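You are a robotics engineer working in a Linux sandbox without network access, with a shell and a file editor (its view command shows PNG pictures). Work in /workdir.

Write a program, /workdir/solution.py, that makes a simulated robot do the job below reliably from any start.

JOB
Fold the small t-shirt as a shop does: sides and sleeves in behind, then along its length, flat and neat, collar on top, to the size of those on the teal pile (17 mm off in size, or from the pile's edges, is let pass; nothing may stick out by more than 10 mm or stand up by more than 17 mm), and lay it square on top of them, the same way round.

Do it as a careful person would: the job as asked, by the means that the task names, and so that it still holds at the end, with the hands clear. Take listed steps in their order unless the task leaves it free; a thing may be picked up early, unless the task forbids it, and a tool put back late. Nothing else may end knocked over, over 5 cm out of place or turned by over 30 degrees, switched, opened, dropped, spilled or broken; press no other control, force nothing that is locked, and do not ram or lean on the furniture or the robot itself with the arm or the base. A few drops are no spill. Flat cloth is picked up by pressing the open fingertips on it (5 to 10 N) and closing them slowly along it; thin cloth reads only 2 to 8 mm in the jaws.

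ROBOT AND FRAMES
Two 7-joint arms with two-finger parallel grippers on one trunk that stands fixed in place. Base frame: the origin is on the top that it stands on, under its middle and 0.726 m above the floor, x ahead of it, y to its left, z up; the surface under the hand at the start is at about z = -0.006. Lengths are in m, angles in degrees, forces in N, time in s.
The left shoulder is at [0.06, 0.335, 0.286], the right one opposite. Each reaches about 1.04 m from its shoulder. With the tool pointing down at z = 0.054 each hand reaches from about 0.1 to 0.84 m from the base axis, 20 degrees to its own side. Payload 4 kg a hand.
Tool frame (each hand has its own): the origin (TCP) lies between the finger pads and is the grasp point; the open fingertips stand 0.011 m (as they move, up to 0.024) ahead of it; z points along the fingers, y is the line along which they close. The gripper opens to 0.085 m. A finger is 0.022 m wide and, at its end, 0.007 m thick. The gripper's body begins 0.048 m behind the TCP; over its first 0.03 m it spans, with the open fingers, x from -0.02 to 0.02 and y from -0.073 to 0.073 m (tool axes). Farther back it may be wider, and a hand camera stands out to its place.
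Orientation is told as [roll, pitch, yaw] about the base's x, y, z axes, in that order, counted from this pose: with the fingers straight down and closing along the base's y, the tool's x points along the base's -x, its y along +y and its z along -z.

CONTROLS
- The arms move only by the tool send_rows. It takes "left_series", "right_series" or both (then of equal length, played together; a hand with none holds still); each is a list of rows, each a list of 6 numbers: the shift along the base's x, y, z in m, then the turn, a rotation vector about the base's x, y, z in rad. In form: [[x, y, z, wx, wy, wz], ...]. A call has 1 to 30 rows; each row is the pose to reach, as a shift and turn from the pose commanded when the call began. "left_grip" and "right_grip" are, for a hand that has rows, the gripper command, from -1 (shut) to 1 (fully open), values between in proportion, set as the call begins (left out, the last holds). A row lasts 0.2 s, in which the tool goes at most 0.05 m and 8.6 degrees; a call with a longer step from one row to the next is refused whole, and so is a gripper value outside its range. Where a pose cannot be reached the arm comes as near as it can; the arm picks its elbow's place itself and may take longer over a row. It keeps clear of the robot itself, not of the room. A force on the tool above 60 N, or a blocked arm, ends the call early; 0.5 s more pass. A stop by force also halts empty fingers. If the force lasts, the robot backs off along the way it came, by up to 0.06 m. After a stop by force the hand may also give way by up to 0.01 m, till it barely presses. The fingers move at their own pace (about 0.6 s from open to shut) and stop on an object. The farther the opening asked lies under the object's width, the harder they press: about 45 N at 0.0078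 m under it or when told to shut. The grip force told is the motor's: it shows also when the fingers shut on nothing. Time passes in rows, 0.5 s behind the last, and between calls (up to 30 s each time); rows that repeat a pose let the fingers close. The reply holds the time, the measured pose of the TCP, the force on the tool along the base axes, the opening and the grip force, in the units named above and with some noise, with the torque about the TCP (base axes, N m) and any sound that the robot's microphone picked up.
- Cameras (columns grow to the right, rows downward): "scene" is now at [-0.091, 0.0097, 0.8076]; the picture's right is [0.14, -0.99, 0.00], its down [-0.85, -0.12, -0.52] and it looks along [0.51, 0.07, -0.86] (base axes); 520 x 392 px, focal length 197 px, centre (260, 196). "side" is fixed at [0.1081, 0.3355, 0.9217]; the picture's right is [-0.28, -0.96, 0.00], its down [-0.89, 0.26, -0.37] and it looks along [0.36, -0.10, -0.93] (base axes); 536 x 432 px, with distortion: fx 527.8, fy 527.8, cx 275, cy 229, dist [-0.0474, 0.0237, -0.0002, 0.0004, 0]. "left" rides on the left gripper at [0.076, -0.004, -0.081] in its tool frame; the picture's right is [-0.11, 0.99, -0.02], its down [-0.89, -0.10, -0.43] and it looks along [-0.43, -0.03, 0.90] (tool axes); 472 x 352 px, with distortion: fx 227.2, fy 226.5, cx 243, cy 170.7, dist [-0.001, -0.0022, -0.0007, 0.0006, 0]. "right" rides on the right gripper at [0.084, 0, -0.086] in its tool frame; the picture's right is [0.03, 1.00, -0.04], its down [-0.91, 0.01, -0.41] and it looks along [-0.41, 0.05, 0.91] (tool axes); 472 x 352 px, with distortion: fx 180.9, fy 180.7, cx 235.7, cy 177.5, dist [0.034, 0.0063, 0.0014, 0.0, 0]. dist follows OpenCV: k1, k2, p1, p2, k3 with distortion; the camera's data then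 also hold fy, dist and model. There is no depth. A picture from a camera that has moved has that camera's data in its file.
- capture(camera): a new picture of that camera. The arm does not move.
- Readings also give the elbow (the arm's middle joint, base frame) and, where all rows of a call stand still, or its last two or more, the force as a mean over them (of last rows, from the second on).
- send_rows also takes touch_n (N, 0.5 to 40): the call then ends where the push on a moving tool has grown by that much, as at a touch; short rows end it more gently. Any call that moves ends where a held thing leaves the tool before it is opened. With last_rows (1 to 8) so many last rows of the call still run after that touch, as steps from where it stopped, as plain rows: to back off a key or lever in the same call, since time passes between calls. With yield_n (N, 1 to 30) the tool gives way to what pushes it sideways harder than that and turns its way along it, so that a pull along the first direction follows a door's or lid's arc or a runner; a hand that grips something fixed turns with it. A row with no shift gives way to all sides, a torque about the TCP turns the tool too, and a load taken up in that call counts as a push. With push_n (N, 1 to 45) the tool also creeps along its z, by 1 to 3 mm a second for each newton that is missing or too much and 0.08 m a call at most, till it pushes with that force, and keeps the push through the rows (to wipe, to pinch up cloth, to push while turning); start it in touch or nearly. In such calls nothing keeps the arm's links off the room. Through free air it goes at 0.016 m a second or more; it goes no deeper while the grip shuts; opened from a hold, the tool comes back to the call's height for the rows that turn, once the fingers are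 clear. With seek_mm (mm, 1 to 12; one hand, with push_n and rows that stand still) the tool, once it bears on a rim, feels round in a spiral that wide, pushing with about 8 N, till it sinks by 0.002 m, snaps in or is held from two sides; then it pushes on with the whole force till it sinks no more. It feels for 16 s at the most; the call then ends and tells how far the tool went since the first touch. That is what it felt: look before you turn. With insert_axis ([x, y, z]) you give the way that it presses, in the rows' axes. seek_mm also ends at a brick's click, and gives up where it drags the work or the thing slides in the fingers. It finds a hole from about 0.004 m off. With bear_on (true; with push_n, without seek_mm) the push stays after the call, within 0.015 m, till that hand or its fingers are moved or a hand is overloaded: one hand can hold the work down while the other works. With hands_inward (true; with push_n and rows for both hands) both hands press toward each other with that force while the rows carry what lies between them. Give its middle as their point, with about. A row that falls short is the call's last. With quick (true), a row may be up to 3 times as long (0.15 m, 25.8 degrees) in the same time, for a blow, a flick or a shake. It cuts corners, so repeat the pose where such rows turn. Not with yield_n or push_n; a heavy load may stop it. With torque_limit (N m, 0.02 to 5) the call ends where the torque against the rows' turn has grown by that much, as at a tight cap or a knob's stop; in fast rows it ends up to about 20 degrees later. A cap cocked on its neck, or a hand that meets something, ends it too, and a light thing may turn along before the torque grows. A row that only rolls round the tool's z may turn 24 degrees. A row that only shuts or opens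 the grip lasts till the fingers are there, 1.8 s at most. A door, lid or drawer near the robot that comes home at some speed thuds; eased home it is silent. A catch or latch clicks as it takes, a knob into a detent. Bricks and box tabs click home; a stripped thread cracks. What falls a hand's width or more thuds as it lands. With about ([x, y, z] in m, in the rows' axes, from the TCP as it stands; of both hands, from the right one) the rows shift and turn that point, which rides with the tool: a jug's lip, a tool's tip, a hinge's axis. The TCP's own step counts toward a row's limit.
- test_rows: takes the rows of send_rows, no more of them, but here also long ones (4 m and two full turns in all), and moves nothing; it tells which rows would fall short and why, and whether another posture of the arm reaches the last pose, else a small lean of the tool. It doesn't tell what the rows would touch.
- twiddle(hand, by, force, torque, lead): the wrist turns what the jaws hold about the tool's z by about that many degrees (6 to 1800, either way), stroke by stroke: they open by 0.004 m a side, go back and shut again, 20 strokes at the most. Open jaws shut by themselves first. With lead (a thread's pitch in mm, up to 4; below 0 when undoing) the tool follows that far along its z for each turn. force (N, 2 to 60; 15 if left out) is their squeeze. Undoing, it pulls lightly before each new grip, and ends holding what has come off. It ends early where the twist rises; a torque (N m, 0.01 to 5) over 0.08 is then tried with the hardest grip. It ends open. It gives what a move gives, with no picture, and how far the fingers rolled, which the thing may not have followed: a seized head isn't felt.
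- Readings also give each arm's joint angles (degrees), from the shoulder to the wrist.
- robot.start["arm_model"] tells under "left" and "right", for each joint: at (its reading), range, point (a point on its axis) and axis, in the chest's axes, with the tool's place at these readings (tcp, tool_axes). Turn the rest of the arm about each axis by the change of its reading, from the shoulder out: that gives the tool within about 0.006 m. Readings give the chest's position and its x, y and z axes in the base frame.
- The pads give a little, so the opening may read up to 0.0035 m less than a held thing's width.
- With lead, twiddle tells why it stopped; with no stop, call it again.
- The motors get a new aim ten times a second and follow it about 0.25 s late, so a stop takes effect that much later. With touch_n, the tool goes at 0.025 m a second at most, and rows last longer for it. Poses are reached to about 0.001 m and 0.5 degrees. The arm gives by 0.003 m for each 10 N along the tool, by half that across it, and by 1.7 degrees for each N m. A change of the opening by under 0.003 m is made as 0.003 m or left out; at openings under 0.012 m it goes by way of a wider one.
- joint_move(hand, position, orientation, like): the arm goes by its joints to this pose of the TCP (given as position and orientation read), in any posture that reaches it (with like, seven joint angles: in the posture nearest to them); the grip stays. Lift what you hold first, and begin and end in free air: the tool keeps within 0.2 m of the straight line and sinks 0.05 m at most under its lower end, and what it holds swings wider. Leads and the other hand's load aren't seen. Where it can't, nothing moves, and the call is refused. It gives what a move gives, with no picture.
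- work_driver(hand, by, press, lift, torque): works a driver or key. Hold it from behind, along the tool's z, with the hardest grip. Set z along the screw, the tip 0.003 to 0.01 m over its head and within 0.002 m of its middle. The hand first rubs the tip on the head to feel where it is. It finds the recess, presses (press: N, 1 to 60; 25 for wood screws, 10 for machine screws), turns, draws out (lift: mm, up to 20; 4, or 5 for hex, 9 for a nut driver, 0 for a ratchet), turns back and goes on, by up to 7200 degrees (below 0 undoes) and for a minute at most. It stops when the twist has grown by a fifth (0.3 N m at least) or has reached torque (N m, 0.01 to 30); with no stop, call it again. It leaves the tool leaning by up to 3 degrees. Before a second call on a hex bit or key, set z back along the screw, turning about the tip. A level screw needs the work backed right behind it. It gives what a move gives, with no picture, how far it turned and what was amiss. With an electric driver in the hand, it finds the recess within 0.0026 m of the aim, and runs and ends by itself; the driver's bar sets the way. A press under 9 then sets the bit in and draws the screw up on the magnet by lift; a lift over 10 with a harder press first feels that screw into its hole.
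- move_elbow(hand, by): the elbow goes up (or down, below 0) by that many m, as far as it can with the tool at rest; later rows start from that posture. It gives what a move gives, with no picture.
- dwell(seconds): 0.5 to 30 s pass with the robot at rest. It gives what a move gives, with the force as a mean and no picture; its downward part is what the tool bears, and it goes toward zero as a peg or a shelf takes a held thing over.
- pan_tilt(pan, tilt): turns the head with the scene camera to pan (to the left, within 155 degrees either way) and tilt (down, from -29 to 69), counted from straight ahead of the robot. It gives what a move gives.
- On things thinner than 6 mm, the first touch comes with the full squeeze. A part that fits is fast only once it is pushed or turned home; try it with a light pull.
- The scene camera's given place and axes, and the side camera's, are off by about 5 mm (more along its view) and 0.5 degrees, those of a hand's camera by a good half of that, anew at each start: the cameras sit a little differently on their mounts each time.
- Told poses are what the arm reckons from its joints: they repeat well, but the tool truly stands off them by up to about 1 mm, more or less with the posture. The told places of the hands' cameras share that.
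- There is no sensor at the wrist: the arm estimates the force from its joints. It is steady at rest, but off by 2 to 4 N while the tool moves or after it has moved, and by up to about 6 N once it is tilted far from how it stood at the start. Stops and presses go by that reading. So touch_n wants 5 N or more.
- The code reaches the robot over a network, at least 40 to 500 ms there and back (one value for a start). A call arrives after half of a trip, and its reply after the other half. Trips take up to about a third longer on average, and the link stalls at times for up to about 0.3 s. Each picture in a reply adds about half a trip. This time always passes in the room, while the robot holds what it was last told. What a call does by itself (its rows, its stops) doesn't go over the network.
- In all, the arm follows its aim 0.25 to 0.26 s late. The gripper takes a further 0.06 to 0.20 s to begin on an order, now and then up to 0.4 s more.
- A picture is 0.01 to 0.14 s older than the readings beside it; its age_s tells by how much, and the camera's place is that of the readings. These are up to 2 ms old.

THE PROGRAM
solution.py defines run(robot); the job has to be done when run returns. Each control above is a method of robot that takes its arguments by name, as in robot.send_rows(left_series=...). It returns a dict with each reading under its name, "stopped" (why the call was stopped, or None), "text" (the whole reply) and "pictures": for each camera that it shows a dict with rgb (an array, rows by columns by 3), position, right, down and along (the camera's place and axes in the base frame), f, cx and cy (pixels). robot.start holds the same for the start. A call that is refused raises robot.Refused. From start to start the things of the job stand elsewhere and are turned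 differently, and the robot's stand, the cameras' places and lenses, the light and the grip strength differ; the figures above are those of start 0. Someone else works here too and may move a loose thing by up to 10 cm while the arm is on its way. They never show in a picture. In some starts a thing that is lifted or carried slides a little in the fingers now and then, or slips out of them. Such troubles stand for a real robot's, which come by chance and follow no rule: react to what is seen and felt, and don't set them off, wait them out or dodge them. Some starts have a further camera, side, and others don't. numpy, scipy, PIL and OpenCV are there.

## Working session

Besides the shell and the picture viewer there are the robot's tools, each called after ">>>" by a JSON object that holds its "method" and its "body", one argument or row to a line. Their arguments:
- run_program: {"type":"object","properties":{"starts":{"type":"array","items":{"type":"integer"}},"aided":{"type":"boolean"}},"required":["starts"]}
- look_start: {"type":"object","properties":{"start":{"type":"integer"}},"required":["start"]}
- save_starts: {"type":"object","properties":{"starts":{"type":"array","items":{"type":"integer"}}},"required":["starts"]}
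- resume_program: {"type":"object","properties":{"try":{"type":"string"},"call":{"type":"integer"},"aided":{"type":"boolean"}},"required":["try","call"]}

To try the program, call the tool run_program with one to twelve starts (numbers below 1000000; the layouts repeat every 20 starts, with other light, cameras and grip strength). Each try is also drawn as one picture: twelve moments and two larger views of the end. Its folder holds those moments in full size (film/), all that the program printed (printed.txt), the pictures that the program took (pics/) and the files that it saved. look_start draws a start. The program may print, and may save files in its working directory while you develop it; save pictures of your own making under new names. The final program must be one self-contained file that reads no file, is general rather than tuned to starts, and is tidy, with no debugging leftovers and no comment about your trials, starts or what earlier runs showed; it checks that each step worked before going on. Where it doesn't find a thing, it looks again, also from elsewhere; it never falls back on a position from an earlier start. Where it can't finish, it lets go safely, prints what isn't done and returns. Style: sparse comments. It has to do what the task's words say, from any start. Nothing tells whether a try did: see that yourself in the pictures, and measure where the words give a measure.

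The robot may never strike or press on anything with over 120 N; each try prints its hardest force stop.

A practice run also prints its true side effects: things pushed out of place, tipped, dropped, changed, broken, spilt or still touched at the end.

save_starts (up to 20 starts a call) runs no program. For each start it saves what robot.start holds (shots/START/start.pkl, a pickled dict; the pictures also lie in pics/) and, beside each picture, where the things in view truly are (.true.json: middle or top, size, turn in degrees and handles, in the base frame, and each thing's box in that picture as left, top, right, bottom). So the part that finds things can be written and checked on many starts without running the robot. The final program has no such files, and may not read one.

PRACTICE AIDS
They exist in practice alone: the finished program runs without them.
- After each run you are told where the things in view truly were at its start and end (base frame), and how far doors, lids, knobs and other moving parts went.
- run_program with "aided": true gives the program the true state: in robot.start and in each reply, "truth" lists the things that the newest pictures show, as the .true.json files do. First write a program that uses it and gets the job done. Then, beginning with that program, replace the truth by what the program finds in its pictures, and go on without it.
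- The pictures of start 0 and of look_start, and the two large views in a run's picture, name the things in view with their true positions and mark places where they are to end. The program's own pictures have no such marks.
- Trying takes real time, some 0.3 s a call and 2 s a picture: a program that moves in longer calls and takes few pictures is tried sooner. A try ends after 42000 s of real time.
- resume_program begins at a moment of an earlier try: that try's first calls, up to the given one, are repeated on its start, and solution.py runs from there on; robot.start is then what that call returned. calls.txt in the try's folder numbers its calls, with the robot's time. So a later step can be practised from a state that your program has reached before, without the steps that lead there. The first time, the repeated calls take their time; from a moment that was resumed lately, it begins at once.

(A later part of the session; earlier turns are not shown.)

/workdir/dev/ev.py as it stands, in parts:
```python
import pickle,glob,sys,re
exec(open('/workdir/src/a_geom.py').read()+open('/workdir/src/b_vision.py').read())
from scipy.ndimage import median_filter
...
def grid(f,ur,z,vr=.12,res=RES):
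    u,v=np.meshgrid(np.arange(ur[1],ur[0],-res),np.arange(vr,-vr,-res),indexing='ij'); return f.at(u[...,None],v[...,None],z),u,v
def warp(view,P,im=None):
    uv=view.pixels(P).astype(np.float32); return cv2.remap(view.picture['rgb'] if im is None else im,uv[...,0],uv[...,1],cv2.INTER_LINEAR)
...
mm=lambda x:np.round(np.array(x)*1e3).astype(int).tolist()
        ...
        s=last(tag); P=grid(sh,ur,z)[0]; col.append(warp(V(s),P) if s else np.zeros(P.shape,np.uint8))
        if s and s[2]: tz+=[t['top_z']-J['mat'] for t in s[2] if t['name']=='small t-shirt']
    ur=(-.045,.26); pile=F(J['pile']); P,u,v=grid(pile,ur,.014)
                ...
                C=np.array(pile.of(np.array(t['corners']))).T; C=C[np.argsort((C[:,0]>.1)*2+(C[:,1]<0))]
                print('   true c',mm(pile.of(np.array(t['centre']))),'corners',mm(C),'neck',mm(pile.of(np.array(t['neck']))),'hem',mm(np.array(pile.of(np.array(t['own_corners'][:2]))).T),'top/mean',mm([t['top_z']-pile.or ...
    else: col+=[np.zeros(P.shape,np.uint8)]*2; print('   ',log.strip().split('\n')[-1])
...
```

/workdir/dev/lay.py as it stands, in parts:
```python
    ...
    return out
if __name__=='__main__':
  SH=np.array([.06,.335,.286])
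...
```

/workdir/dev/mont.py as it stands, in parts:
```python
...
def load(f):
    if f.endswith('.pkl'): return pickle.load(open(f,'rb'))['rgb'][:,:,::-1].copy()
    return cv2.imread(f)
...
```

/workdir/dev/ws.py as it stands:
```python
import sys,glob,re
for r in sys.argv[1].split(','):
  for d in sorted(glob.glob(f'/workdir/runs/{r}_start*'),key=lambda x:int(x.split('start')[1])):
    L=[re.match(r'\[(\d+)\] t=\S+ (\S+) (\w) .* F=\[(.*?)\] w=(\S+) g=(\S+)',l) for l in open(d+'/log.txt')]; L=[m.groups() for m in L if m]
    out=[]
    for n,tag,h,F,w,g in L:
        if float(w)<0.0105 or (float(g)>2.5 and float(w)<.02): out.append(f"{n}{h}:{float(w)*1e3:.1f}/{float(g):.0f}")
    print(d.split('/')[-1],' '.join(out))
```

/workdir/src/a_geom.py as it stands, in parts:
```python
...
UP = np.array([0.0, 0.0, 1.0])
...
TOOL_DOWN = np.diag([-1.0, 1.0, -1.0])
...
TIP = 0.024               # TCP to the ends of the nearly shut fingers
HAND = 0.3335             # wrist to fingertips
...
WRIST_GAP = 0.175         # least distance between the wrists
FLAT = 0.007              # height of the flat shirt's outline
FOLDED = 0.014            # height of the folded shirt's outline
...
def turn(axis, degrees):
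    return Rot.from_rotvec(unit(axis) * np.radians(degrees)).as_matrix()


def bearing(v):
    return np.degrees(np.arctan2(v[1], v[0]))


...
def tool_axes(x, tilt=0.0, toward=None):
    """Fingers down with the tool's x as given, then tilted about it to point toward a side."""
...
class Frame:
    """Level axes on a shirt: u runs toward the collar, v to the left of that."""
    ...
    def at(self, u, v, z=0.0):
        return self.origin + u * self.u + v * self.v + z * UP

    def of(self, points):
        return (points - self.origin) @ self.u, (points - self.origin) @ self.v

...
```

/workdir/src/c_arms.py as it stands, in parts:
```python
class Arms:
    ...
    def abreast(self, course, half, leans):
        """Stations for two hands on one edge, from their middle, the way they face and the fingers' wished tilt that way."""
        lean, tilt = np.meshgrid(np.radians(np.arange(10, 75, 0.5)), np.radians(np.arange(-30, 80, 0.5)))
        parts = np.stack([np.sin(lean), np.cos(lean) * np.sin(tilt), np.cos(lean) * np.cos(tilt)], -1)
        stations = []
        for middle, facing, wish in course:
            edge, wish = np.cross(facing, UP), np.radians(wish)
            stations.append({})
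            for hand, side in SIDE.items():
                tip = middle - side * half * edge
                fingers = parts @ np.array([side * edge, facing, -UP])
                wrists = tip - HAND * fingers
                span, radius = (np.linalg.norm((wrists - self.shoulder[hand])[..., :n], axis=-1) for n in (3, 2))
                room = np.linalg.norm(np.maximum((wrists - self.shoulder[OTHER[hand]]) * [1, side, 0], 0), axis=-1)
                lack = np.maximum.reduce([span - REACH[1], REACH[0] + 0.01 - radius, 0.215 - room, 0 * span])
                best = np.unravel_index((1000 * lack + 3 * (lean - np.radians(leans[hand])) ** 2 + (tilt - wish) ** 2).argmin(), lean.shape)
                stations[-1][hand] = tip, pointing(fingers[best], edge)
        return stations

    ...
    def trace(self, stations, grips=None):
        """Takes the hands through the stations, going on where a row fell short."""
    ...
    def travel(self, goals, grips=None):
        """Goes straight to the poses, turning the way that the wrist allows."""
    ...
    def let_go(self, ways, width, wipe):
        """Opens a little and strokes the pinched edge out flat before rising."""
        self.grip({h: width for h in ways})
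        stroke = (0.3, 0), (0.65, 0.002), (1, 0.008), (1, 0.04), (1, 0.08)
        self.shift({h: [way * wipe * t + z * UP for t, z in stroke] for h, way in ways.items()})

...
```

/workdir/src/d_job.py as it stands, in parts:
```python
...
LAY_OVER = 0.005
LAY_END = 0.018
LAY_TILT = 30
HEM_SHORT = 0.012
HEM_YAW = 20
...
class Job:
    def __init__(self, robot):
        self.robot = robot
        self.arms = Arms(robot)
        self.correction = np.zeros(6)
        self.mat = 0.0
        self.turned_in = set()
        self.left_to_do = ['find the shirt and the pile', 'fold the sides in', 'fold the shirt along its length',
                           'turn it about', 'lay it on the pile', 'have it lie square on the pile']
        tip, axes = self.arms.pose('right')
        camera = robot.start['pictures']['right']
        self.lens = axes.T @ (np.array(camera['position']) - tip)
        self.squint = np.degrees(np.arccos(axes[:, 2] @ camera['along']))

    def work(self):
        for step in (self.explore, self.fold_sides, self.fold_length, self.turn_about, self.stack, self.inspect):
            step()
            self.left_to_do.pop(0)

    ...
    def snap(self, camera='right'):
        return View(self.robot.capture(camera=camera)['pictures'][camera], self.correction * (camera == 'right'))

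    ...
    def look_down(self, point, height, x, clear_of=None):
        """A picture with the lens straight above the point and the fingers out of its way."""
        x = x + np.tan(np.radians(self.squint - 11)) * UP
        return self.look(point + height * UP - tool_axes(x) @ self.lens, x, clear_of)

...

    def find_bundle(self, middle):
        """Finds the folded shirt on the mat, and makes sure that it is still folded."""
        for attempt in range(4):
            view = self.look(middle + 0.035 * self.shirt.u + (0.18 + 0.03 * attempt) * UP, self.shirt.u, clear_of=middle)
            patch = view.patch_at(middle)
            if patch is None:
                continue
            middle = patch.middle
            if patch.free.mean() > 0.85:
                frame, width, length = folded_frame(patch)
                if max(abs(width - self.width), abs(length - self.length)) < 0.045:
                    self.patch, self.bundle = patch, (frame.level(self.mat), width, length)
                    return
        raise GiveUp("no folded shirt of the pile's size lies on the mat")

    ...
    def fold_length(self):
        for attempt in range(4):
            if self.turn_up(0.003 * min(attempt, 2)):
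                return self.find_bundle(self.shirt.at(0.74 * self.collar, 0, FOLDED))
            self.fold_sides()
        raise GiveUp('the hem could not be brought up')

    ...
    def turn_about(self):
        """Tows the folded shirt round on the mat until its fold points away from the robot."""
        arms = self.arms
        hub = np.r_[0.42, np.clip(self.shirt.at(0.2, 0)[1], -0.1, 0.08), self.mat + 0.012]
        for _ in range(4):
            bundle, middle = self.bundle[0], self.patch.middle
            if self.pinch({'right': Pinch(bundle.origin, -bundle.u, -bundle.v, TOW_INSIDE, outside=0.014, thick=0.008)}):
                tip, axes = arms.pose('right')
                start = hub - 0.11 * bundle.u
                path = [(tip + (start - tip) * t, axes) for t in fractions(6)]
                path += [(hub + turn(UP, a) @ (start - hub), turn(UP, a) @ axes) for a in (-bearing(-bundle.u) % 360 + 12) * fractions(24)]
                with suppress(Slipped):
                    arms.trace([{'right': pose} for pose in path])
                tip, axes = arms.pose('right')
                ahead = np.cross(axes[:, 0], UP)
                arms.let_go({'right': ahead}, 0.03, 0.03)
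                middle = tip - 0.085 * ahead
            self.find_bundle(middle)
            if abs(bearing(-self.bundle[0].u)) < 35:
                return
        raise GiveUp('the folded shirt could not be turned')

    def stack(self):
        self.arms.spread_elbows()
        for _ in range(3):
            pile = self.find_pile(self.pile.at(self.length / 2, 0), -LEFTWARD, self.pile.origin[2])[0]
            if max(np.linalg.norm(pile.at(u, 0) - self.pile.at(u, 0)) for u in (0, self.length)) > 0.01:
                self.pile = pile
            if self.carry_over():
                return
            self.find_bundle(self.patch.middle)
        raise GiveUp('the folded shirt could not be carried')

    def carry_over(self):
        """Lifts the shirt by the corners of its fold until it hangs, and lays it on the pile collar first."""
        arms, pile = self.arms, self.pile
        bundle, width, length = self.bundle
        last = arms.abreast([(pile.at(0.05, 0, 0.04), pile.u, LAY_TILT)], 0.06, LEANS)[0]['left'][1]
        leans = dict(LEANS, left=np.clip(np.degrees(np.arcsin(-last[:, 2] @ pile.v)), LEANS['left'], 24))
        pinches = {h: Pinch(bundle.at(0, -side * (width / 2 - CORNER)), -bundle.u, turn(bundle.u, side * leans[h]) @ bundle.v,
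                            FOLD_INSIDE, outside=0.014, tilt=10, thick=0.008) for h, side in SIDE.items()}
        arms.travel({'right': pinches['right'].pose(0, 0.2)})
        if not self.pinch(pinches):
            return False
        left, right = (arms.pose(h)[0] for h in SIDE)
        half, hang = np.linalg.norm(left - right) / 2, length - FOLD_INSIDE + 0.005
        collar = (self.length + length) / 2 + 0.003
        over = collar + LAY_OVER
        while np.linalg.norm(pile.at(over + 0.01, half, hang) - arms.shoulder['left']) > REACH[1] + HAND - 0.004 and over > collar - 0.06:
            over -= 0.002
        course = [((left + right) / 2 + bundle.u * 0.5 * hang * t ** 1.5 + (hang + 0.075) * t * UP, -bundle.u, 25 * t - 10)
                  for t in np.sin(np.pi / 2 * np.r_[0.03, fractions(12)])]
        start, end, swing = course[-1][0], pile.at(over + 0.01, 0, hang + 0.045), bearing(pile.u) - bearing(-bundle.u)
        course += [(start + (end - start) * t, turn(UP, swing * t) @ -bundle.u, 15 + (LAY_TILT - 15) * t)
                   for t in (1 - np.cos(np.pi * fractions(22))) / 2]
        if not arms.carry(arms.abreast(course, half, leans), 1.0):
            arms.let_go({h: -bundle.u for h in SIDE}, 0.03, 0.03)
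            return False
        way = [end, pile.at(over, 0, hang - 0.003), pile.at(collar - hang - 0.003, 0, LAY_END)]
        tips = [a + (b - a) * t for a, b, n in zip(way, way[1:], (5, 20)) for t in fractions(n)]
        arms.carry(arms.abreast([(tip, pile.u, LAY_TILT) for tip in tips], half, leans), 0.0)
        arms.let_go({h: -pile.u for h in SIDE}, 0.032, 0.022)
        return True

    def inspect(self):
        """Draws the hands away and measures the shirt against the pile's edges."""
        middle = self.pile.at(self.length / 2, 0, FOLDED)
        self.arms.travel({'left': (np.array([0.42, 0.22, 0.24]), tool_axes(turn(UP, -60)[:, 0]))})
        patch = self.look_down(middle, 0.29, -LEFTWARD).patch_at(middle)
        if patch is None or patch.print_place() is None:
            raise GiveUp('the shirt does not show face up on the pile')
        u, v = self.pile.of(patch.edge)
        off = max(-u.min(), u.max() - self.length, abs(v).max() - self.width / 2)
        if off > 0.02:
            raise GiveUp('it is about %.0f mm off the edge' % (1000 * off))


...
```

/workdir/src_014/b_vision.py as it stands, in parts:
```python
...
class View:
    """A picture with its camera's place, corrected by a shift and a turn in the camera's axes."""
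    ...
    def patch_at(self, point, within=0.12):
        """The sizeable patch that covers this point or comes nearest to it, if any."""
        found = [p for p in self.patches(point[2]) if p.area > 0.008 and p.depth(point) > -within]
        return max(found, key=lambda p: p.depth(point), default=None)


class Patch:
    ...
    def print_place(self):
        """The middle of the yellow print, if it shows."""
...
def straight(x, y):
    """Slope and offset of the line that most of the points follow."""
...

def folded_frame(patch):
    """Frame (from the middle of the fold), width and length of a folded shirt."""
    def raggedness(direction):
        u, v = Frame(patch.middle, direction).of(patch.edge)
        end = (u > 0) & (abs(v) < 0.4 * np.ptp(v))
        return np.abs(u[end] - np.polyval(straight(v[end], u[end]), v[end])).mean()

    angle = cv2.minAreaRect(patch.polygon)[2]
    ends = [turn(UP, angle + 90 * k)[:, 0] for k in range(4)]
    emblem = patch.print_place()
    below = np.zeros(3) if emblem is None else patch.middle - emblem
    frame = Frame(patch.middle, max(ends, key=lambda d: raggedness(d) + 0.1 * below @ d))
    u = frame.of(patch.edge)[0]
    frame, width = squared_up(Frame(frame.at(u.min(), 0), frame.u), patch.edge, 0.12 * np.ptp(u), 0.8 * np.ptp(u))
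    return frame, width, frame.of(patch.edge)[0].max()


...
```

```bash
cd /workdir && python3 dev/ev.py 015; for s in 11 14; do grep SNAP runs/015_start$s/log.txt | tail -4; done; python3 dev/ws.py 015
```

```text
== 0 {'HEM_SHORT': 0.002} T 177 pinches 5
   pile [179, 218, 28] bundle [171, 229] tops [35, 34] over f/c/l/r [6, 7, 9, -1] duck [75, -3] H50/98 [34, 42]
   true c [99, 1] corners [[9, 77], [3, -72], [201, 105], [200, -91]] neck [205, -7] hem [[222, 67], [216, -28]] top/mean [40, 19] pile c [[108, 1]]
== 2 {} T 188 pinches 5
   pile [179, 218, 27] bundle [176, 238] tops [33, 50] over f/c/l/r [14, 1, 2, 3] duck [68, -2] H50/98 [34, 45]
   true c [87, -1] corners [[-1, 77], [-7, -82], [197, 95], [195, -81]] neck [196, -1] hem [[210, 52], [194, -39]] top/mean [43, 20] pile c [[106, 1]]
== 11 {'PAT': 1} T 230 pinches 5
   pile [180, 219, 29] bundle [180, 234] tops [25, 38] over f/c/l/r [13, -5, 1, 3] duck [71, 6] H50/98 [27, 33]
   true c [89, 0] corners [[-5, 81], [0, -85], [202, 80], [191, -86]] neck [198, 5] hem [[205, 21], [198, -29]] top/mean [30, 12] pile c [[107, 0]]
== 14 {'HEM_SHORT': 0.002, 'PAT': 1} T 211 pinches 5
   pile [178, 217, 29] bundle [168, 223] tops [32, 37] over f/c/l/r [-3, 8, 6, -2] duck [84, 1] H50/98 [23, 31]
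   true c [104, 4] corners [[11, 79], [10, -73], [212, 97], [204, -83]] neck [207, -2] hem [[221, 53], [218, -39]] top/mean [30, 11] pile c [[107, 2]]
== 15 {} T 173 pinches 5
   pile [177, 216, 31] bundle [175, 222] tops [25, 40] over f/c/l/r [15, 9, 22, -4] duck [80, 13] H50/98 [29, 34]
   true c [93, 8] corners [[-3, 79], [7, -77], [187, 110], [211, -60]] neck [203, 29] hem [[194, 35], [198, -5]] top/mean [35, 15] pile c [[108, 1]]
== 16 {'HEM_SHORT': 0.002} T 182 pinches 5
   pile [180, 217, 28] bundle [184, 230] tops [23, 40] over f/c/l/r [9, 1, 14, 13] duck [67, 2] H50/98 [30, 38]
   true c [93, 0] corners [[8, 89], [-7, -74], [208, 87], [187, -92]] neck [192, 7] hem [[215, 33], [203, -40]] top/mean [42, 17] pile c [[105, -2]]
[85] SNAP right inspect/look_down/look [0.409, -0.339, 0.045] 0.066
[100] SNAP right look_down/look [0.409, -0.338, 0.039] 0.057
[102] SNAP right look_down/look [0.409, -0.338, 0.039] 0.057
[104] SNAP right look_down/look [0.409, -0.338, 0.039] 0.057
[85] SNAP right inspect/look_down/look [0.511, -0.292, 0.046] 0.068
[100] SNAP right look_down/look [0.511, -0.291, 0.039] 0.058
[102] SNAP right look_down/look [0.511, -0.291, 0.039] 0.058
[104] SNAP right look_down/look [0.511, -0.291, 0.039] 0.058
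015_start0 24l:1.9/45 24r:3.6/12 25l:1.9/46 25r:3.6/12 35l:2.9/45 35r:3.2/45 36l:2.9/45 36r:3.2/44 46l:4.3/4 46r:3.6/12 47l:3.2/44 47r:3.2/12 57r:6.0/32 58r:5.3/28 71l:6.0/34 71r:8.9/8 72l:5.6/33 72r:7.9/6 73l:5.6/33 73r:7.9/6 74l:5.6/32 74r:8.4/6
015_start2 24l:2.4/26 24r:4.8/4 25l:2.4/26 25r:4.8/3 35l:4.8/4 35r:2.4/10 36l:4.4/4 36r:2.4/10 46l:2.4/26 46r:4.4/26 47l:2.4/25 47r:4.0/27 57r:5.3/26 58r:4.4/26 70l:18.7/3 70r:18.7/3 71l:7.7/18 71r:7.9/20 72l:7.3/16 72r:7.7/18 73l:7.3/16 73r:7.7/18 74l:7.3/16 74r:7.7/18
015_start11 25l:2.0/44 25r:4.4/7 26l:2.0/44 26r:4.4/6 37l:3.2/5 37r:2.7/9 38l:3.2/5 38r:2.7/9 48l:2.7/44 48r:4.4/6 49l:2.7/44 49r:3.2/44 63r:4.4/35 64r:4.1/32 76r:18.0/3 77l:7.7/37 77r:7.1/34 78l:6.8/35 78r:6.8/32 79l:6.8/34 79r:6.8/31 80l:6.8/34 80r:6.8/32
015_start14 24l:2.0/38 24r:4.0/7 25l:2.0/39 25r:4.0/7 35l:3.2/6 35r:4.8/7 36l:3.2/7 36r:4.4/7 46l:3.6/38 46r:4.4/4 47l:3.2/39 47r:4.4/4 57r:4.8/40 58r:4.0/39 76l:16.4/3 77l:6.0/30 77r:6.8/29 78l:5.6/30 78r:6.4/28 79l:5.6/30 79r:6.4/27 80l:5.6/30 80r:6.4/28
015_start15 23l:2.0/36 23r:2.0/36 24l:2.0/36 24r:1.5/36 34l:3.6/4 34r:3.2/6 35l:2.4/36 35r:3.2/5 45l:3.6/9 45r:4.8/6 46l:3.6/8 46r:4.1/4 56r:4.1/35 57r:3.6/36 70l:7.6/34 70r:6.9/29 71l:6.9/31 71r:6.4/27 72l:6.9/31 72r:6.4/27 73l:6.9/30 73r:6.4/28
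015_start16 23l:2.3/31 23r:4.4/5 24l:2.0/30 24r:4.4/6 34l:4.4/7 34r:3.6/3 35l:4.4/7 35r:2.0/31 45l:3.2/31 45r:4.0/9 46l:3.2/31 46r:3.6/9 60r:4.8/31 61r:4.4/30 76l:7.5/29 76r:8.8/4 77l:6.8/26 77r:6.0/29 78l:6.8/27 78r:6.0/29 79l:6.4/26 79r:6.0/29
```

View /workdir/a.png

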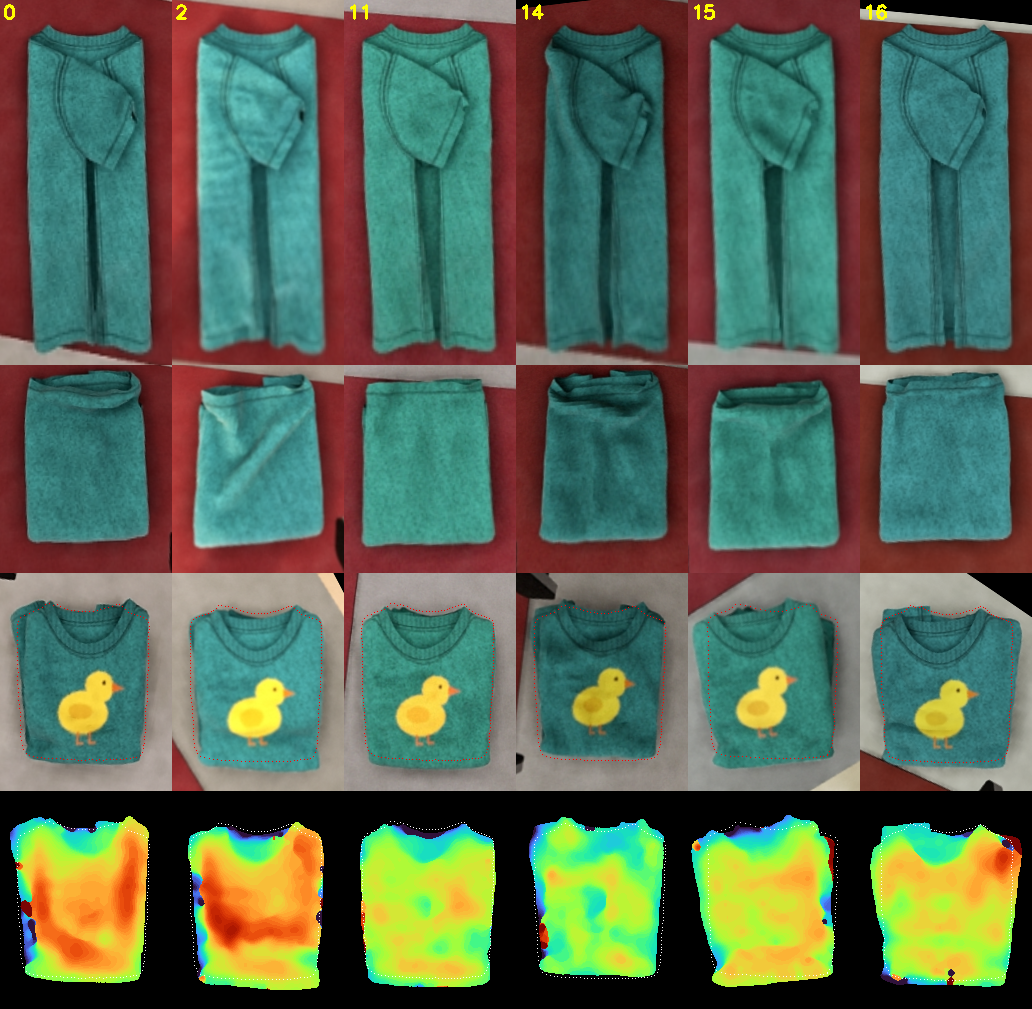

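```bash
cd /workdir && for s in 15 16; do grep -E 'carry_over' runs/015_start$s/log.txt | grep -v SNAP | tail -12 | sed -e 's/stack.carry_over.//' | cut -c1-200; ls runs/015_start$s/film; done; cat dev/tw.py; cat dev/pk.py
```

```text
[70] t=145.6 pinch l p=[0.5404, 0.1419, 0.0348] o=[10.0, 24.3, 77.4] F=[2.4, -0.3, 7.2] w=0.0076 g=33.7 q=[-16, 65, -48, 79, 21, 60, 78] 
[70] t=145.6 pinch r p=[0.511, 0.0045, 0.0352] o=[9.4, -12.0, 77.0] F=[2.5, -1.4, 5.2] w=0.0069 g=29.1 q=[15, 54, -24, 83, 5, 45, -135] 
[71] t=152.7 carry/trace l p=[0.485, -0.2049, 0.2911] o=[-30.1, 20.5, 131.1] F=[1.8, -0.3, 1.3] w=0.0069 g=30.7 q=[64, 47, -7, 50, 41, 78, -31] 
[71] t=152.7 carry/trace r p=[0.5955, -0.2906, 0.2913] o=[-28.1, -10.2, 148.7] F=[0.2, 1.0, 0.8] w=0.0064 g=27.3 q=[-39, 39, -50, 75, 0, 69, -35] 
[72] t=154.3 carry/trace l p=[0.4974, -0.2587, 0.2928] o=[-24.7, 28.4, 139.4] F=[1.8, -1.3, 0.3] w=0.0069 g=30.7 q=[66, 53, -5, 36, 40, 80, -38] 
[72] t=154.3 carry/trace r p=[0.6222, -0.3287, 0.2935] o=[-30.5, -10.4, 157.8] F=[-1.1, 0.6, -0.8] w=0.0064 g=27.4 q=[-38, 47, -50, 61, 2, 81, -26] 
[73] t=160.0 carry/trace l p=[0.4029, -0.4364, 0.0727] o=[9.1, 30.3, 156.9] F=[3.7, 2.1, 2.6] w=0.0069 g=29.5 q=[69, 71, -9, 36, 32, 49, -61] 
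[73] t=160.0 carry/trace r p=[0.5217, -0.5173, 0.0724] o=[-30.6, -10.4, 158.1] F=[-0.2, 2.3, -0.2] w=0.0064 g=27.8 q=[-60, 62, -45, 78, 11, 66, -1] 
[74] t=161.2 let_go/grip l p=[0.4029, -0.4366, 0.0726] o=[8.7, 29.9, 156.7] F=[0.9, -0.1, 0.9] w=0.0316 g=0.1 q=[69, 71, -10, 35, 32, 50, -60] 
[74] t=161.2 let_go/grip r p=[0.5217, -0.5173, 0.0724] o=[-30.6, -10.4, 158.1] F=[0.0, 1.7, -0.5] w=0.0323 g=0.0 q=[-60, 62, -45, 78, 11, 66, -1] 
[75] t=163.6 let_go/shift/trace l p=[0.3929, -0.4541, 0.1508] o=[13.9, 32.2, 157.3] F=[2.3, 0.8, 2.5] w=0.0316 g=0.1 q=[69, 65, -11, 36, 31, 49, -58] 
[75] t=163.6 let_go/shift/trace r p=[0.5112, -0.5364, 0.1524] o=[-30.6, -10.4, 158.1] F=[0.6, -0.6, 0.6] w=0.0323 g=0.1 q=[-63, 56, -48, 74, 8, 76, -1] 
00_0s.png
01_14s.png
02_25s.png
03_47s.png
04_60s.png
05_71s.png
06_84s.png
07_99s.png
08_112s.png
09_140s.png
10_161s.png
11_173s.png
[76] t=153.4 pinch l p=[0.5548, 0.0568, 0.0286] o=[9.9, 16.9, 70.1] F=[-1.5, 2.3, 7.0] w=0.0075 g=29.2 q=[0, 68, -47, 67, 27, 67, 72] 
[76] t=153.4 pinch r p=[0.5076, -0.0802, 0.0268] o=[9.7, -12.2, 70.3] F=[1.8, -1.0, 5.1] w=0.0088 g=4.1 q=[4, 51, -25, 94, 6, 38, -134] 
[77] t=161.2 carry/trace l p=[0.5969, -0.4331, 0.2836] o=[-58.4, 6.4, 23.3] F=[0.6, 2.3, -0.9] w=0.0068 g=26.4 q=[37, 69, -56, 34, 42, 32, 94] 
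[77] t=161.2 carry/trace r p=[0.4786, -0.5186, 0.2921] o=[-28.4, -10.5, 38.9] F=[-0.5, 0.6, 1.0] w=0.006 g=29.1 q=[-9, 4, 12, 114, 9, 33, -129] 
[78] t=163.1 carry/trace l p=[0.6124, -0.5068, 0.275] o=[-83.3, 0.8, 24.1] F=[1.2, 2.7, 0.7] w=0.0068 g=26.6 q=[42, 79, -47, 34, 38, -6, 98] 
[78] t=163.1 carry/trace r p=[0.4953, -0.5836, 0.2926] o=[-30.5, -10.2, 34.5] F=[0.0, 1.3, 0.8] w=0.006 g=28.7 q=[-13, 9, 15, 109, 7, 31, -126] 
[79] t=169.6 carry/trace l p=[0.5175, -0.3235, 0.0612] o=[-31.1, 14.7, 19.7] F=[1.1, 1.7, 2.8] w=0.0064 g=26.5 q=[28, 78, -62, 48, 45, 48, 94] 
[79] t=169.6 carry/trace r p=[0.3957, -0.3987, 0.066] o=[-8.2, -10.2, 29.3] F=[0.5, -0.7, 0.9] w=0.006 g=28.9 q=[-14, 25, -2, 137, 4, 5, -144] 
[80] t=171.0 let_go/grip l p=[0.5177, -0.3233, 0.0611] o=[-31.1, 14.7, 19.7] F=[1.1, 1.8, 2.2] w=0.0324 g=0.1 q=[28, 78, -62, 48, 45, 48, 94] 
[80] t=171.0 let_go/grip r p=[0.3956, -0.3976, 0.066] o=[-7.9, -9.7, 29.3] F=[-0.3, -0.4, 0.4] w=0.032 g=0.1 q=[-13, 25, -2, 137, 4, 6, -144] 
[81] t=173.4 let_go/shift/trace l p=[0.508, -0.3031, 0.1408] o=[-31.1, 14.7, 19.7] F=[2.1, 2.7, 1.0] w=0.0324 g=0.0 q=[26, 70, -63, 52, 42, 51, 92] 
[81] t=173.4 let_go/shift/trace r p=[0.3849, -0.3787, 0.146] o=[-8.0, -9.9, 29.3] F=[0.5, 0.3, -0.2] w=0.032 g=0.1 q=[-12, 10, -5, 133, 3, 24, -146] 
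00_0s.png
01_14s.png
02_32s.png
03_48s.png
04_61s.png
05_78s.png
06_89s.png
07_111s.png
08_123s.png
09_142s.png
10_171s.png
11_183s.png
src=open('/workdir/dev/ev.py').read(); exec(src[:src.index('cols=[]')])
cols=[]
for d in sorted(sum([glob.glob(f'/workdir/runs/{r}_start*') for r in sys.argv[1].split(',')],[]),key=lambda x:int(x.split('start')[1])):
    J=pickle.load(open(d+'/job.pk','rb')); S=[pickle.load(open(f,'rb')) for f in sorted(glob.glob(d+'/c[0-9]*.pkl'))]; sh=Frame(*J['shirt'][1:]); col=[];o=[]
    for s in [s for s in S if 'find_bundle' in s[3]][:2]:
        v=View(s[0],s[1]); f,w,l=folded_frame(v.patch_at(sh.at(.27,0,FOLDED))); im=warp(v,grid(f,(-.03,.26),0)[0]); im[int(.26/RES),::3]=255; col.append(im); o.append((mm([w,l]),round(bearing(-f.u)),mm(f.origin[:2])))
    print(d[-7:],o)
    if len(col)==2: cols.append(np.vstack(col))
cv2.imwrite('/workdir/b.png',np.hstack(cols)[:,:,::-1])
import sys,glob,pickle,numpy as np,cv2
# pk.py TAG cols run_start...
tag=sys.argv[1]; cols=int(sys.argv[2]); ims=[]
for d in sys.argv[3:]:
    for f in sorted(glob.glob(f'/workdir/runs/{d}/c[0-9]*.pkl')):
        s=pickle.load(open(f,'rb'))
        if tag in s[3]:
            im=s[0]['rgb'][:,:,::-1]
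            if s[0]['down'][2]>0.3: im=im[::-1,::-1]
            im=cv2.resize(np.ascontiguousarray(im),(472,352),interpolation=cv2.INTER_AREA); cv2.putText(im,d[4:]+' '+f[-7:-4],(3,14),0,0.5,(0,255,255),1); ims.append(im)
    while len(ims)%cols: ims.append(np.zeros_like(ims[0]))
cv2.imwrite('/workdir/b.png',np.vstack([np.hstack(ims[i:i+cols]) for i in range(0,len(ims),cols)]))
```

```bash
cd /workdir && python3 dev/tw.py 015
```

```text
_start0 [([167, 238], -161, [433, 102]), ([168, 224], 3, [554, 94])]
_start2 [([171, 234], -170, [422, 155]), ([173, 234], -2, [555, 96])]
start11 [([230, 182], -92, [571, -11]), ([228, 181], -91, [572, -10])]
start14 [([170, 239], -169, [412, 95]), ([166, 218], -7, [551, 90])]
start15 [([175, 232], -169, [420, 54]), ([172, 218], -13, [549, 66])]
start16 [([232, 182], 101, [568, 80]), ([232, 181], 101, [568, 79])]
```

View /workdir/b.png

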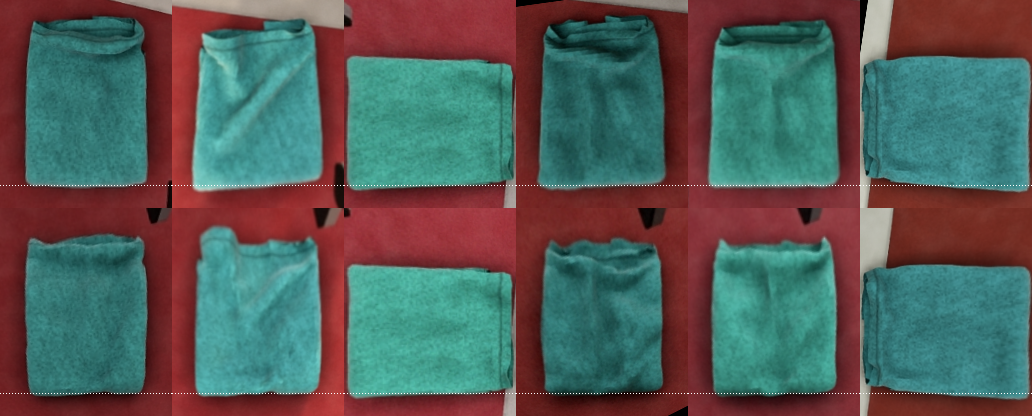

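```bash
cd /workdir && cat > dev/cr.py <<'E'
src=open('/workdir/dev/ev.py').read(); exec(src[:src.index('cols=[]')])
for d in sorted(sum([glob.glob(f'/workdir/runs/{r}_start*') for r in sys.argv[1].split(',')],[])):
    J=pickle.load(open(d+'/job.pk','rb')); S=[pickle.load(open(f,'rb')) for f in sorted(glob.glob(d+'/c[0-9]*.pkl'))]
    sv=[s for s in S if 'survey' in s[3]]
    T=lambda s:[t for t in s[2] if t['name']=='small t-shirt'][0]
    C=np.array(T(sv[0])['own_corners']); sh=Frame(np.r_[(C[0]+C[1])[:2]/2,J['mat']],np.cross(C[1]-C[0],UP)); my=Frame(*J['shirt'][1:])
    u,v=sh.of(View(sv[-1][0],sv[-1][1]).patch_at(sh.at(.2,0,FLAT)).edge)
    w=lambda a,s:np.median(s*v[(abs(u-a)<.015)&(s*v>.03)])
    C=np.array(sh.of(np.array(T(sv[-1])['own_corners']))).T
    print(d[14:],'yaw',round(bearing(sh.u)),'myv',mm(sh.of(my.origin)[1]),'R',mm([w(a,-1) for a in(.03,.22,.38)]),'L',mm([w(a,1) for a in(.03,.22,.38)]),'hemR,hemL,slL,slR',mm(C))
E
python3 dev/cr.py 014,015; grep -E 'turn_in/(carry|let_go/grip)' runs/015_start{0,11,14,16}/log.txt | grep -E 'carry' | sed -e 's/fold_sides.turn_in.//' -e 's/runs.015_//' -e 's/.log.txt//' | grep -E 'p=\[0\.[12]' | cut -c1-170
```

```text
014_start10 yaw 14 myv -1 R [82, 80, 78] L [83, 86, 87] hemR,hemL,slL,slR [[3, -13], [4, 4], [343, -58], [330, 48]]
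014_start13 yaw 2 myv -4 R [94, 91, 89] L [78, 87, 89] hemR,hemL,slL,slR [[1, -24], [5, 5], [346, -49], [330, 44]]
014_start18 yaw -1 myv -1 R [72, 76, 85] L [76, 81, 75] hemR,hemL,slL,slR [[7, 8], [4, -7], [343, -68], [340, 51]]
014_start3 yaw 7 myv -1 R [86, 86, 85] L [81, 87, 89] hemR,hemL,slL,slR [[5, -29], [3, 5], [343, -57], [327, 51]]
014_start4 yaw 7 myv -3 R [77, 75, 75] L [65, 72, 84] hemR,hemL,slL,slR [[0, 7], [12, -30], [353, -48], [334, 51]]
014_start9 yaw 8 myv -2 R [88, 83, 76] L [68, 78, 79] hemR,hemL,slL,slR [[1, -36], [9, -22], [343, -65], [330, 46]]
015_start0 yaw 16 myv -3 R [93, 86, 80] L [71, 80, 81] hemR,hemL,slL,slR [[-1, -25], [7, -9], [344, -62], [325, 42]]
015_start11 yaw -3 myv -1 R [91, 86, 84] L [79, 91, 94] hemR,hemL,slL,slR [[1, -21], [5, 3], [344, -46], [329, 39]]
015_start14 yaw 12 myv -2 R [93, 91, 87] L [77, 80, 74] hemR,hemL,slL,slR [[1, -24], [6, -2], [342, -56], [330, 51]]
015_start15 yaw 9 myv -2 R [91, 85, 82] L [79, 87, 90] hemR,hemL,slL,slR [[2, -21], [11, 4], [342, -55], [326, 55]]
015_start16 yaw 8 myv -1 R [92, 88, 86] L [84, 93, 91] hemR,hemL,slL,slR [[0, -24], [4, 12], [344, -49], [335, 50]]
015_start2 yaw 8 myv -4 R [95, 87, 80] L [76, 83, 85] hemR,hemL,slL,slR [[-1, -29], [7, 0], [341, -60], [328, 72]]
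start0:[25] t=54.2 carry/trace l p=[0.2324, 0.0258, 0.0334] o=[-3.9, -0.2, 16.7] F=[-0.2, 0.2, 2.4] w=0.0019 g=45.5 q=[21, 49, -56, 127, 71, 41, 34] 
start0:[36] t=79.5 carry/trace r p=[0.2217, 0.0566, 0.0327] o=[3.7, 0.2, 16.6] F=[0.7, -0.9, 0.4] w=0.0032 g=44.4 q=[33, 50, -50, 113, 57, 42, 80] 
start11:[26] t=61.8 carry/trace l p=[0.2504, 0.0728, 0.032] o=[-4.1, 0.0, -3.1] F=[-2.4, 0.3, -0.5] w=0.002 g=43.8 q=[9, 52, -63, 132, 76, 44, 57] 
start11:[38] t=90.5 carry/trace r p=[0.2517, 0.1051, 0.033] o=[3.9, 0.2, -2.8] F=[-0.6, -0.8, 1.9] w=0.0027 g=8.9 q=[38, 51, -43, 103, 49, 43, 70] 
start14:[25] t=54.5 carry/trace l p=[0.2043, 0.0357, 0.0346] o=[-3.9, 0.2, 12.6] F=[1.0, -0.9, 2.2] w=0.002 g=39.1 q=[24, 47, -57, 131, 73, 39, 32] 
start14:[36] t=79.9 carry/trace r p=[0.1984, 0.0658, 0.0336] o=[4.2, 0.3, 12.2] F=[0.3, 0.5, 0.7] w=0.0044 g=6.8 q=[36, 49, -49, 114, 57, 40, 72] 
start16:[24] t=51.5 carry/trace l p=[0.2618, -0.0769, 0.0308] o=[-4.5, 0.2, 8.5] F=[1.5, 1.4, 2.3] w=0.002 g=30.2 q=[26, 58, -60, 108, 67, 52, 52] 
start16:[35] t=75.4 carry/trace r p=[0.2567, -0.0434, 0.0306] o=[3.6, 0.1, 9.0] F=[1.7, -0.6, 2.7] w=0.002 g=30.7 q=[19, 46, -49, 126, 63, 34, 74] 
```

```bash
cd /workdir && cat > dev/sk.py <<'E'
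src=open('/workdir/dev/ev.py').read(); exec(src[:src.index('cols=[]')])
def tips(log,n):
    P={}
    for l in log:
        m=re.match(r'\[(\d+)\] t=\S+ \S+ (\w) p=(\[.*?\]) o=(\[.*?\])',l)
        if m and int(m.group(1))<n: P[m.group(2)]=np.array(eval(m.group(3)))+TIP*(Rot.from_euler('xyz',eval(m.group(4)),degrees=True).as_matrix()@TOOL_DOWN)[:,2]
    return P['l'],P['r']
if __name__=='__main__':
  for d in sorted(sum([glob.glob(f'/workdir/runs/{r}_start*') for r in sys.argv[1].split(',')],[])):
    log=open(d+'/log.txt').read().split('\n')
    for f in sorted(glob.glob(d+'/c[0-9]*.pkl')):
        s=pickle.load(open(f,'rb')); n=int(f[-7:-4])
        if s[0]['rgb'].shape[1]==520 and 'stack' in s[3] and s[2]:
            l,r=tips(log,n); F=Frame((l+r)/2,np.cross(l-r,UP)); t=[t for t in s[2] if t['name']=='small t-shirt'][0]
            g=lambda p:mm(np.r_[F.of(np.array(p)),p[2]-F.origin[2]])
            print(d[14:],n,'c',g(t['centre']),'neck',g(t['neck']),'hem',[g(p) for p in t['own_corners'][:2]],'top',mm(t['top_z']-F.origin[2]))
E
python3 dev/sk.py 014
```

```text
014_start10 74 c [13, 0, -80] neck [46, 9, -190] hem [[6, 27, -185], [2, -26, -181]] top 15
014_start10 76 c [82, 1, 0] neck [199, 8, -8] hem [[174, 37, -5], [170, -30, -4]] top 21
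014_start13 75 c [4, 2, -81] neck [19, 7, -197] hem [[-2, 27, -188], [0, -28, -187]] top 22
014_start13 77 c [74, 1, 4] neck [187, 8, -6] hem [[165, 29, 2], [159, -40, 1]] top 29
014_start18 73 c [3, -4, -86] neck [22, -22, -204] hem [[-8, 12, -189], [0, -21, -190]] top 19
014_start18 75 c [79, -1, -1] neck [195, -15, -13] hem [[164, 22, -8], [173, -15, -10]] top 23
014_start3 75 c [4, -1, -79] neck [20, 2, -194] hem [[-3, 33, -193], [5, -30, -177]] top 25
014_start3 77 c [72, 4, -2] neck [188, 13, -11] hem [[172, 46, -8], [158, -24, -8]] top 25
014_start4 77 c [2, -41, -134] neck [9, 73, -80] hem [[-2, -66, -251], [30, -41, -330]] top 16
014_start4 79 c [123, -49, -7] neck [76, 78, -8] hem [[226, -113, -46], [309, -69, -42]] top 35
014_start9 75 c [8, -1, -81] neck [29, 3, -196] hem [[4, 19, -184], [11, -22, -183]] top 20
014_start9 77 c [79, -5, 1] neck [198, -12, -10] hem [[166, 10, -6], [170, -27, -7]] top 24
```

```bash
cd /workdir && grep -E '^\[(8[6-9]|9[0-9])\]' runs/015_start14/log.txt | grep -v shift | cut -c1-120; python3 - <<'E'
import sys; sys.argv=['','015']
src=open('/workdir/dev/ev.py').read(); exec(src[:src.index('cols=[]')])
ims=[]
for n in (11,14):
    d=f'/workdir/runs/015_start{n}'; J=pickle.load(open(d+'/job.pk','rb')); pile=Frame(*J['pile'][1:]); S=[pickle.load(open(f,'rb')) for f in sorted(glob.glob(d+'/c[0-9]*.pkl'))]
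    for s,z in (([s for s in S if 'explore/find_pile' in s[3]][-1],-.005),(S[-4],.014),(S[-3],.012)):
        v=View(s[0],s[1]); u,w=pile.of(v.patch_at(pile.at(.1,0,z)).edge); print(n,mm([u.min(),u.max(),w.min(),w.max()])); ims.append(warp(v,grid(pile,(-.045,.26),z)[0]))
cv2.imwrite('/workdir/b.png',np.hstack(ims)[:,:,::-1])
E
```

```text
[86] t=185.5 travel/trace r p=[0.5768, -0.2813, 0.1213] o=[0.2, 0.0, -168.4] F=[-0.3, 1.1, -0.3] w=0.0396 g=0.0 q=[-11, 
[87] t=187.2 trace r p=[0.5686, -0.2426, 0.0605] o=[0.2, 0.0, -168.9] F=[-1.0, -0.2, 1.6] w=0.0396 g=0.3 q=[-5, 47, -25,
[89] t=190.2 trace r p=[0.51, -0.2539, 0.0608] o=[-0.2, 0.0, -168.9] F=[-0.7, 0.5, 2.8] w=0.0396 g=0.4 q=[-7, 42, -26, 1
[91] t=193.2 trace r p=[0.4519, -0.2656, 0.06] o=[-0.1, -0.2, -168.8] F=[-1.0, 0.1, 2.7] w=0.0396 g=0.1 q=[-9, 37, -25, 
[93] t=196.7 trace r p=[0.5848, -0.3203, 0.0604] o=[-0.1, -0.1, -168.6] F=[0.2, -0.4, 3.0] w=0.0396 g=0.1 q=[-14, 48, -2
[95] t=199.7 trace r p=[0.5258, -0.3319, 0.0605] o=[0.3, -0.1, -168.6] F=[-0.8, 0.4, 1.6] w=0.0396 g=0.0 q=[-17, 42, -26
[97] t=202.7 trace r p=[0.4664, -0.3443, 0.06] o=[-0.2, -0.1, -168.6] F=[-0.3, 0.0, 3.1] w=0.0396 g=0.3 q=[-20, 37, -25,
[99] t=207.3 look_down/look/travel/trace r p=[0.5143, -0.2485, 0.227] o=[0.0, 19.0, 90.1] F=[-1.2, 0.1, -0.4] w=0.0852 g
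11 [-2, 219, -93, 92]
11 [-13, 213, -95, 98]
11 [-14, 213, -92, 97]
14 [-1, 217, -91, 91]
14 [0, 224, -91, 102]
14 [0, 223, -87, 102]
```

View /workdir/b.png

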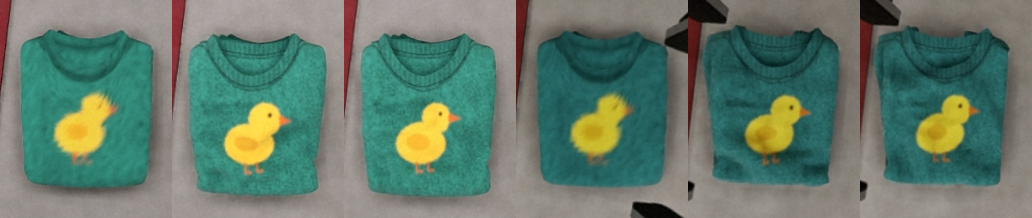

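```bash
cd /workdir && python3 - <<'E'
p='/workdir/src/b_vision.py'; s=open(p).read()
a=s.index('def folded_frame('); b=s.index('    u = frame.of(patch.edge)[0]\n    frame, width = squared_up')
s=s[:a]+'''def folded_frame(patch, toward=None):
    """Frame (from the middle of the fold), width and length of a folded shirt.

    The collar lies roughly in the direction given, or else at the ragged end farther from the print.
    """
    def like_collar(direction):
        if toward is not None:
            return toward @ direction
        u, v = Frame(patch.middle, direction).of(patch.edge)
        end = (u > 0) & (abs(v) < 0.4 * np.ptp(v))
        raggedness = np.abs(u[end] - np.polyval(straight(v[end], u[end]), v[end])).mean()
        return raggedness + 0.1 * (patch.middle - patch.print_place()) @ direction

    angle = cv2.minAreaRect(patch.polygon)[2]
    frame = Frame(patch.middle, max((turn(UP, angle + 90 * k)[:, 0] for k in range(4)), key=like_collar))
'''+s[b:]
open(p,'w').write(s)
p='/workdir/src/c_arms.py'; s=open(p).read()
s=s.replace('''                tip = middle - side * half * edge
                fingers = parts @ np.array([side * edge, facing, -UP])
                wrists = tip - HAND * fingers
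''','''                fingers = parts @ np.array([side * edge, facing, -UP])
                tips = middle - side * half * edge - BEND * (parts[..., 1:] @ np.array([facing, -UP]) + UP)
                wrists = tips - HAND * fingers
''').replace("stations[-1][hand] = tip, pointing","stations[-1][hand] = tips[best], pointing")
open(p,'w').write(s)
p='/workdir/src/a_geom.py'; s=open(p).read()
s=s.replace("FLAT = 0.007 ","BEND = 0.010              # held cloth bends this far beyond the fingertips\nFLAT = 0.007 ")
open(p,'w').write(s)
p='/workdir/src/d_job.py'; s=open(p).read()
s=s.replace("HEM_SHORT = 0.012","HEM_SHORT = 0.017").replace("LAY_END = 0.018","LAY_END = 0.019")
s=s.replace("def find_bundle(self, middle):","def find_bundle(self, middle, toward):").replace("frame, width, length = folded_frame(patch)\n                if max","frame, width, length = folded_frame(patch, toward)\n                if max")
s=s.replace("self.find_bundle(self.shirt.at(0.74 * self.collar, 0, FOLDED))","self.find_bundle(self.shirt.at(0.74 * self.collar, 0, FOLDED), self.shirt.u)")
s=s.replace('''            bundle, middle = self.bundle[0], self.patch.middle
''','''            bundle = self.bundle[0]
            middle, toward = self.patch.middle, bundle.u
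''').replace('''                ahead = np.cross(axes[:, 0], UP)
                arms.let_go({'right': ahead}, 0.03, 0.03)
                middle = tip - 0.085 * ahead
            self.find_bundle(middle)''','''                toward = np.cross(UP, axes[:, 0])
                middle = tip + 0.085 * toward
                arms.let_go({'right': -toward}, 0.03, 0.03)
            self.find_bundle(middle, toward)''').replace("self.find_bundle(self.patch.middle)","self.find_bundle(self.patch.middle, self.bundle[0].u)")
s=s.replace("        bundle, width, length = self.bundle\n        last","        (bundle, width, _), length = self.bundle, self.collar / 2 + 0.004\n        last").replace("pile.at(collar - hang - 0.003, 0, LAY_END)","pile.at(collar - hang + 0.004, 0, LAY_END)")
s=s.replace('''        start, end, swing = course[-1][0], pile.at(over + 0.01, 0, hang + 0.045), bearing(pile.u) - bearing(-bundle.u)
        course += [''','''        arms.trace(arms.abreast(course, half, leans)); self.snap('left'); self.snap('scene'); self.snap('right'); self.snap('scene') #DEV
        start, end, swing = course[-1][0], pile.at(over + 0.01, 0, hang + 0.045), bearing(pile.u) - bearing(-bundle.u)
        course = [''').replace('''        way = [end, pile.at''','''        self.snap('left'); self.snap('scene') #DEV
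        way = [end, pile.at''')
s=s.replace("'have it lie square on the pile']","'pat it flat', 'have it lie square on the pile']").replace("self.stack, self.inspect)","self.stack, self.pat, self.inspect)")
a=s.index('    def inspect('); b=s.index('        patch = self.look_down(middle, 0.29')
s=s[:a]+'''    def pat(self):
        arms, pile = self.arms, self.pile
        axes = tool_axes(-pile.v)
        arms.travel({'left': (np.array([0.42, 0.22, 0.24]), tool_axes(turn(UP, -60)[:, 0]))})
        spots = [(u * self.length, v * self.width) for v in (0.11, -0.11, -0.33, 0.33) for u in (0.24, 0.73)]
        arms.travel({'right': (pile.at(*spots[0], 0.08), axes)}, {'right': 0.05})
        arms.trace([{'right': (pile.at(*spot, z), axes)} for spot in spots for z in (0.06, 0.035, 0.02, 0.009, 0.009, 0.03, 0.06)])

    def inspect(self):
        """Measures the shirt against the pile's edges."""
        middle = self.pile.at(self.length / 2, 0, FOLDED)
'''+s[b:]
open(p,'w').write(s)
E
cat > src/variants.py <<'E'
VARIANTS = {}
E
sed -i 's/folded_frame(v.patch_at(sh.at(.27,0,FOLDED)))/folded_frame(v.patch_at(sh.at(.27,0,FOLDED)),sh.u*(-1 if col else 1))/' dev/tw.py
sh build.sh; sh dev/all.sh 15 3 17 1 6 19 18 16 10
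```

```text
1 197 5 []
3 199 5 []
6 201 5 ["88 inspect/look_down/look ['JUMP 31']"]
10 201 5 ["18 fold_sides/turn_in/pinch ['GAP 11']", "20 fold_sides/turn_in/pinch ['GAP 16']", "24 fold_sides/turn_in/carry ['GAP 16']", "25 fold_sides/turn_in/let_go/grip ['GAP 16']", "26 fold_sides/turn_in/let_go/shift ['GAP 1']", "27 fold_sides/survey/look ['GAP 15']"]
15 200 5 ["40 fold_length/turn_up/pinch ['JUMP 29']"]
16 199 5 []
17 208 5 []
18 198 5 []
19 203 5 []
```

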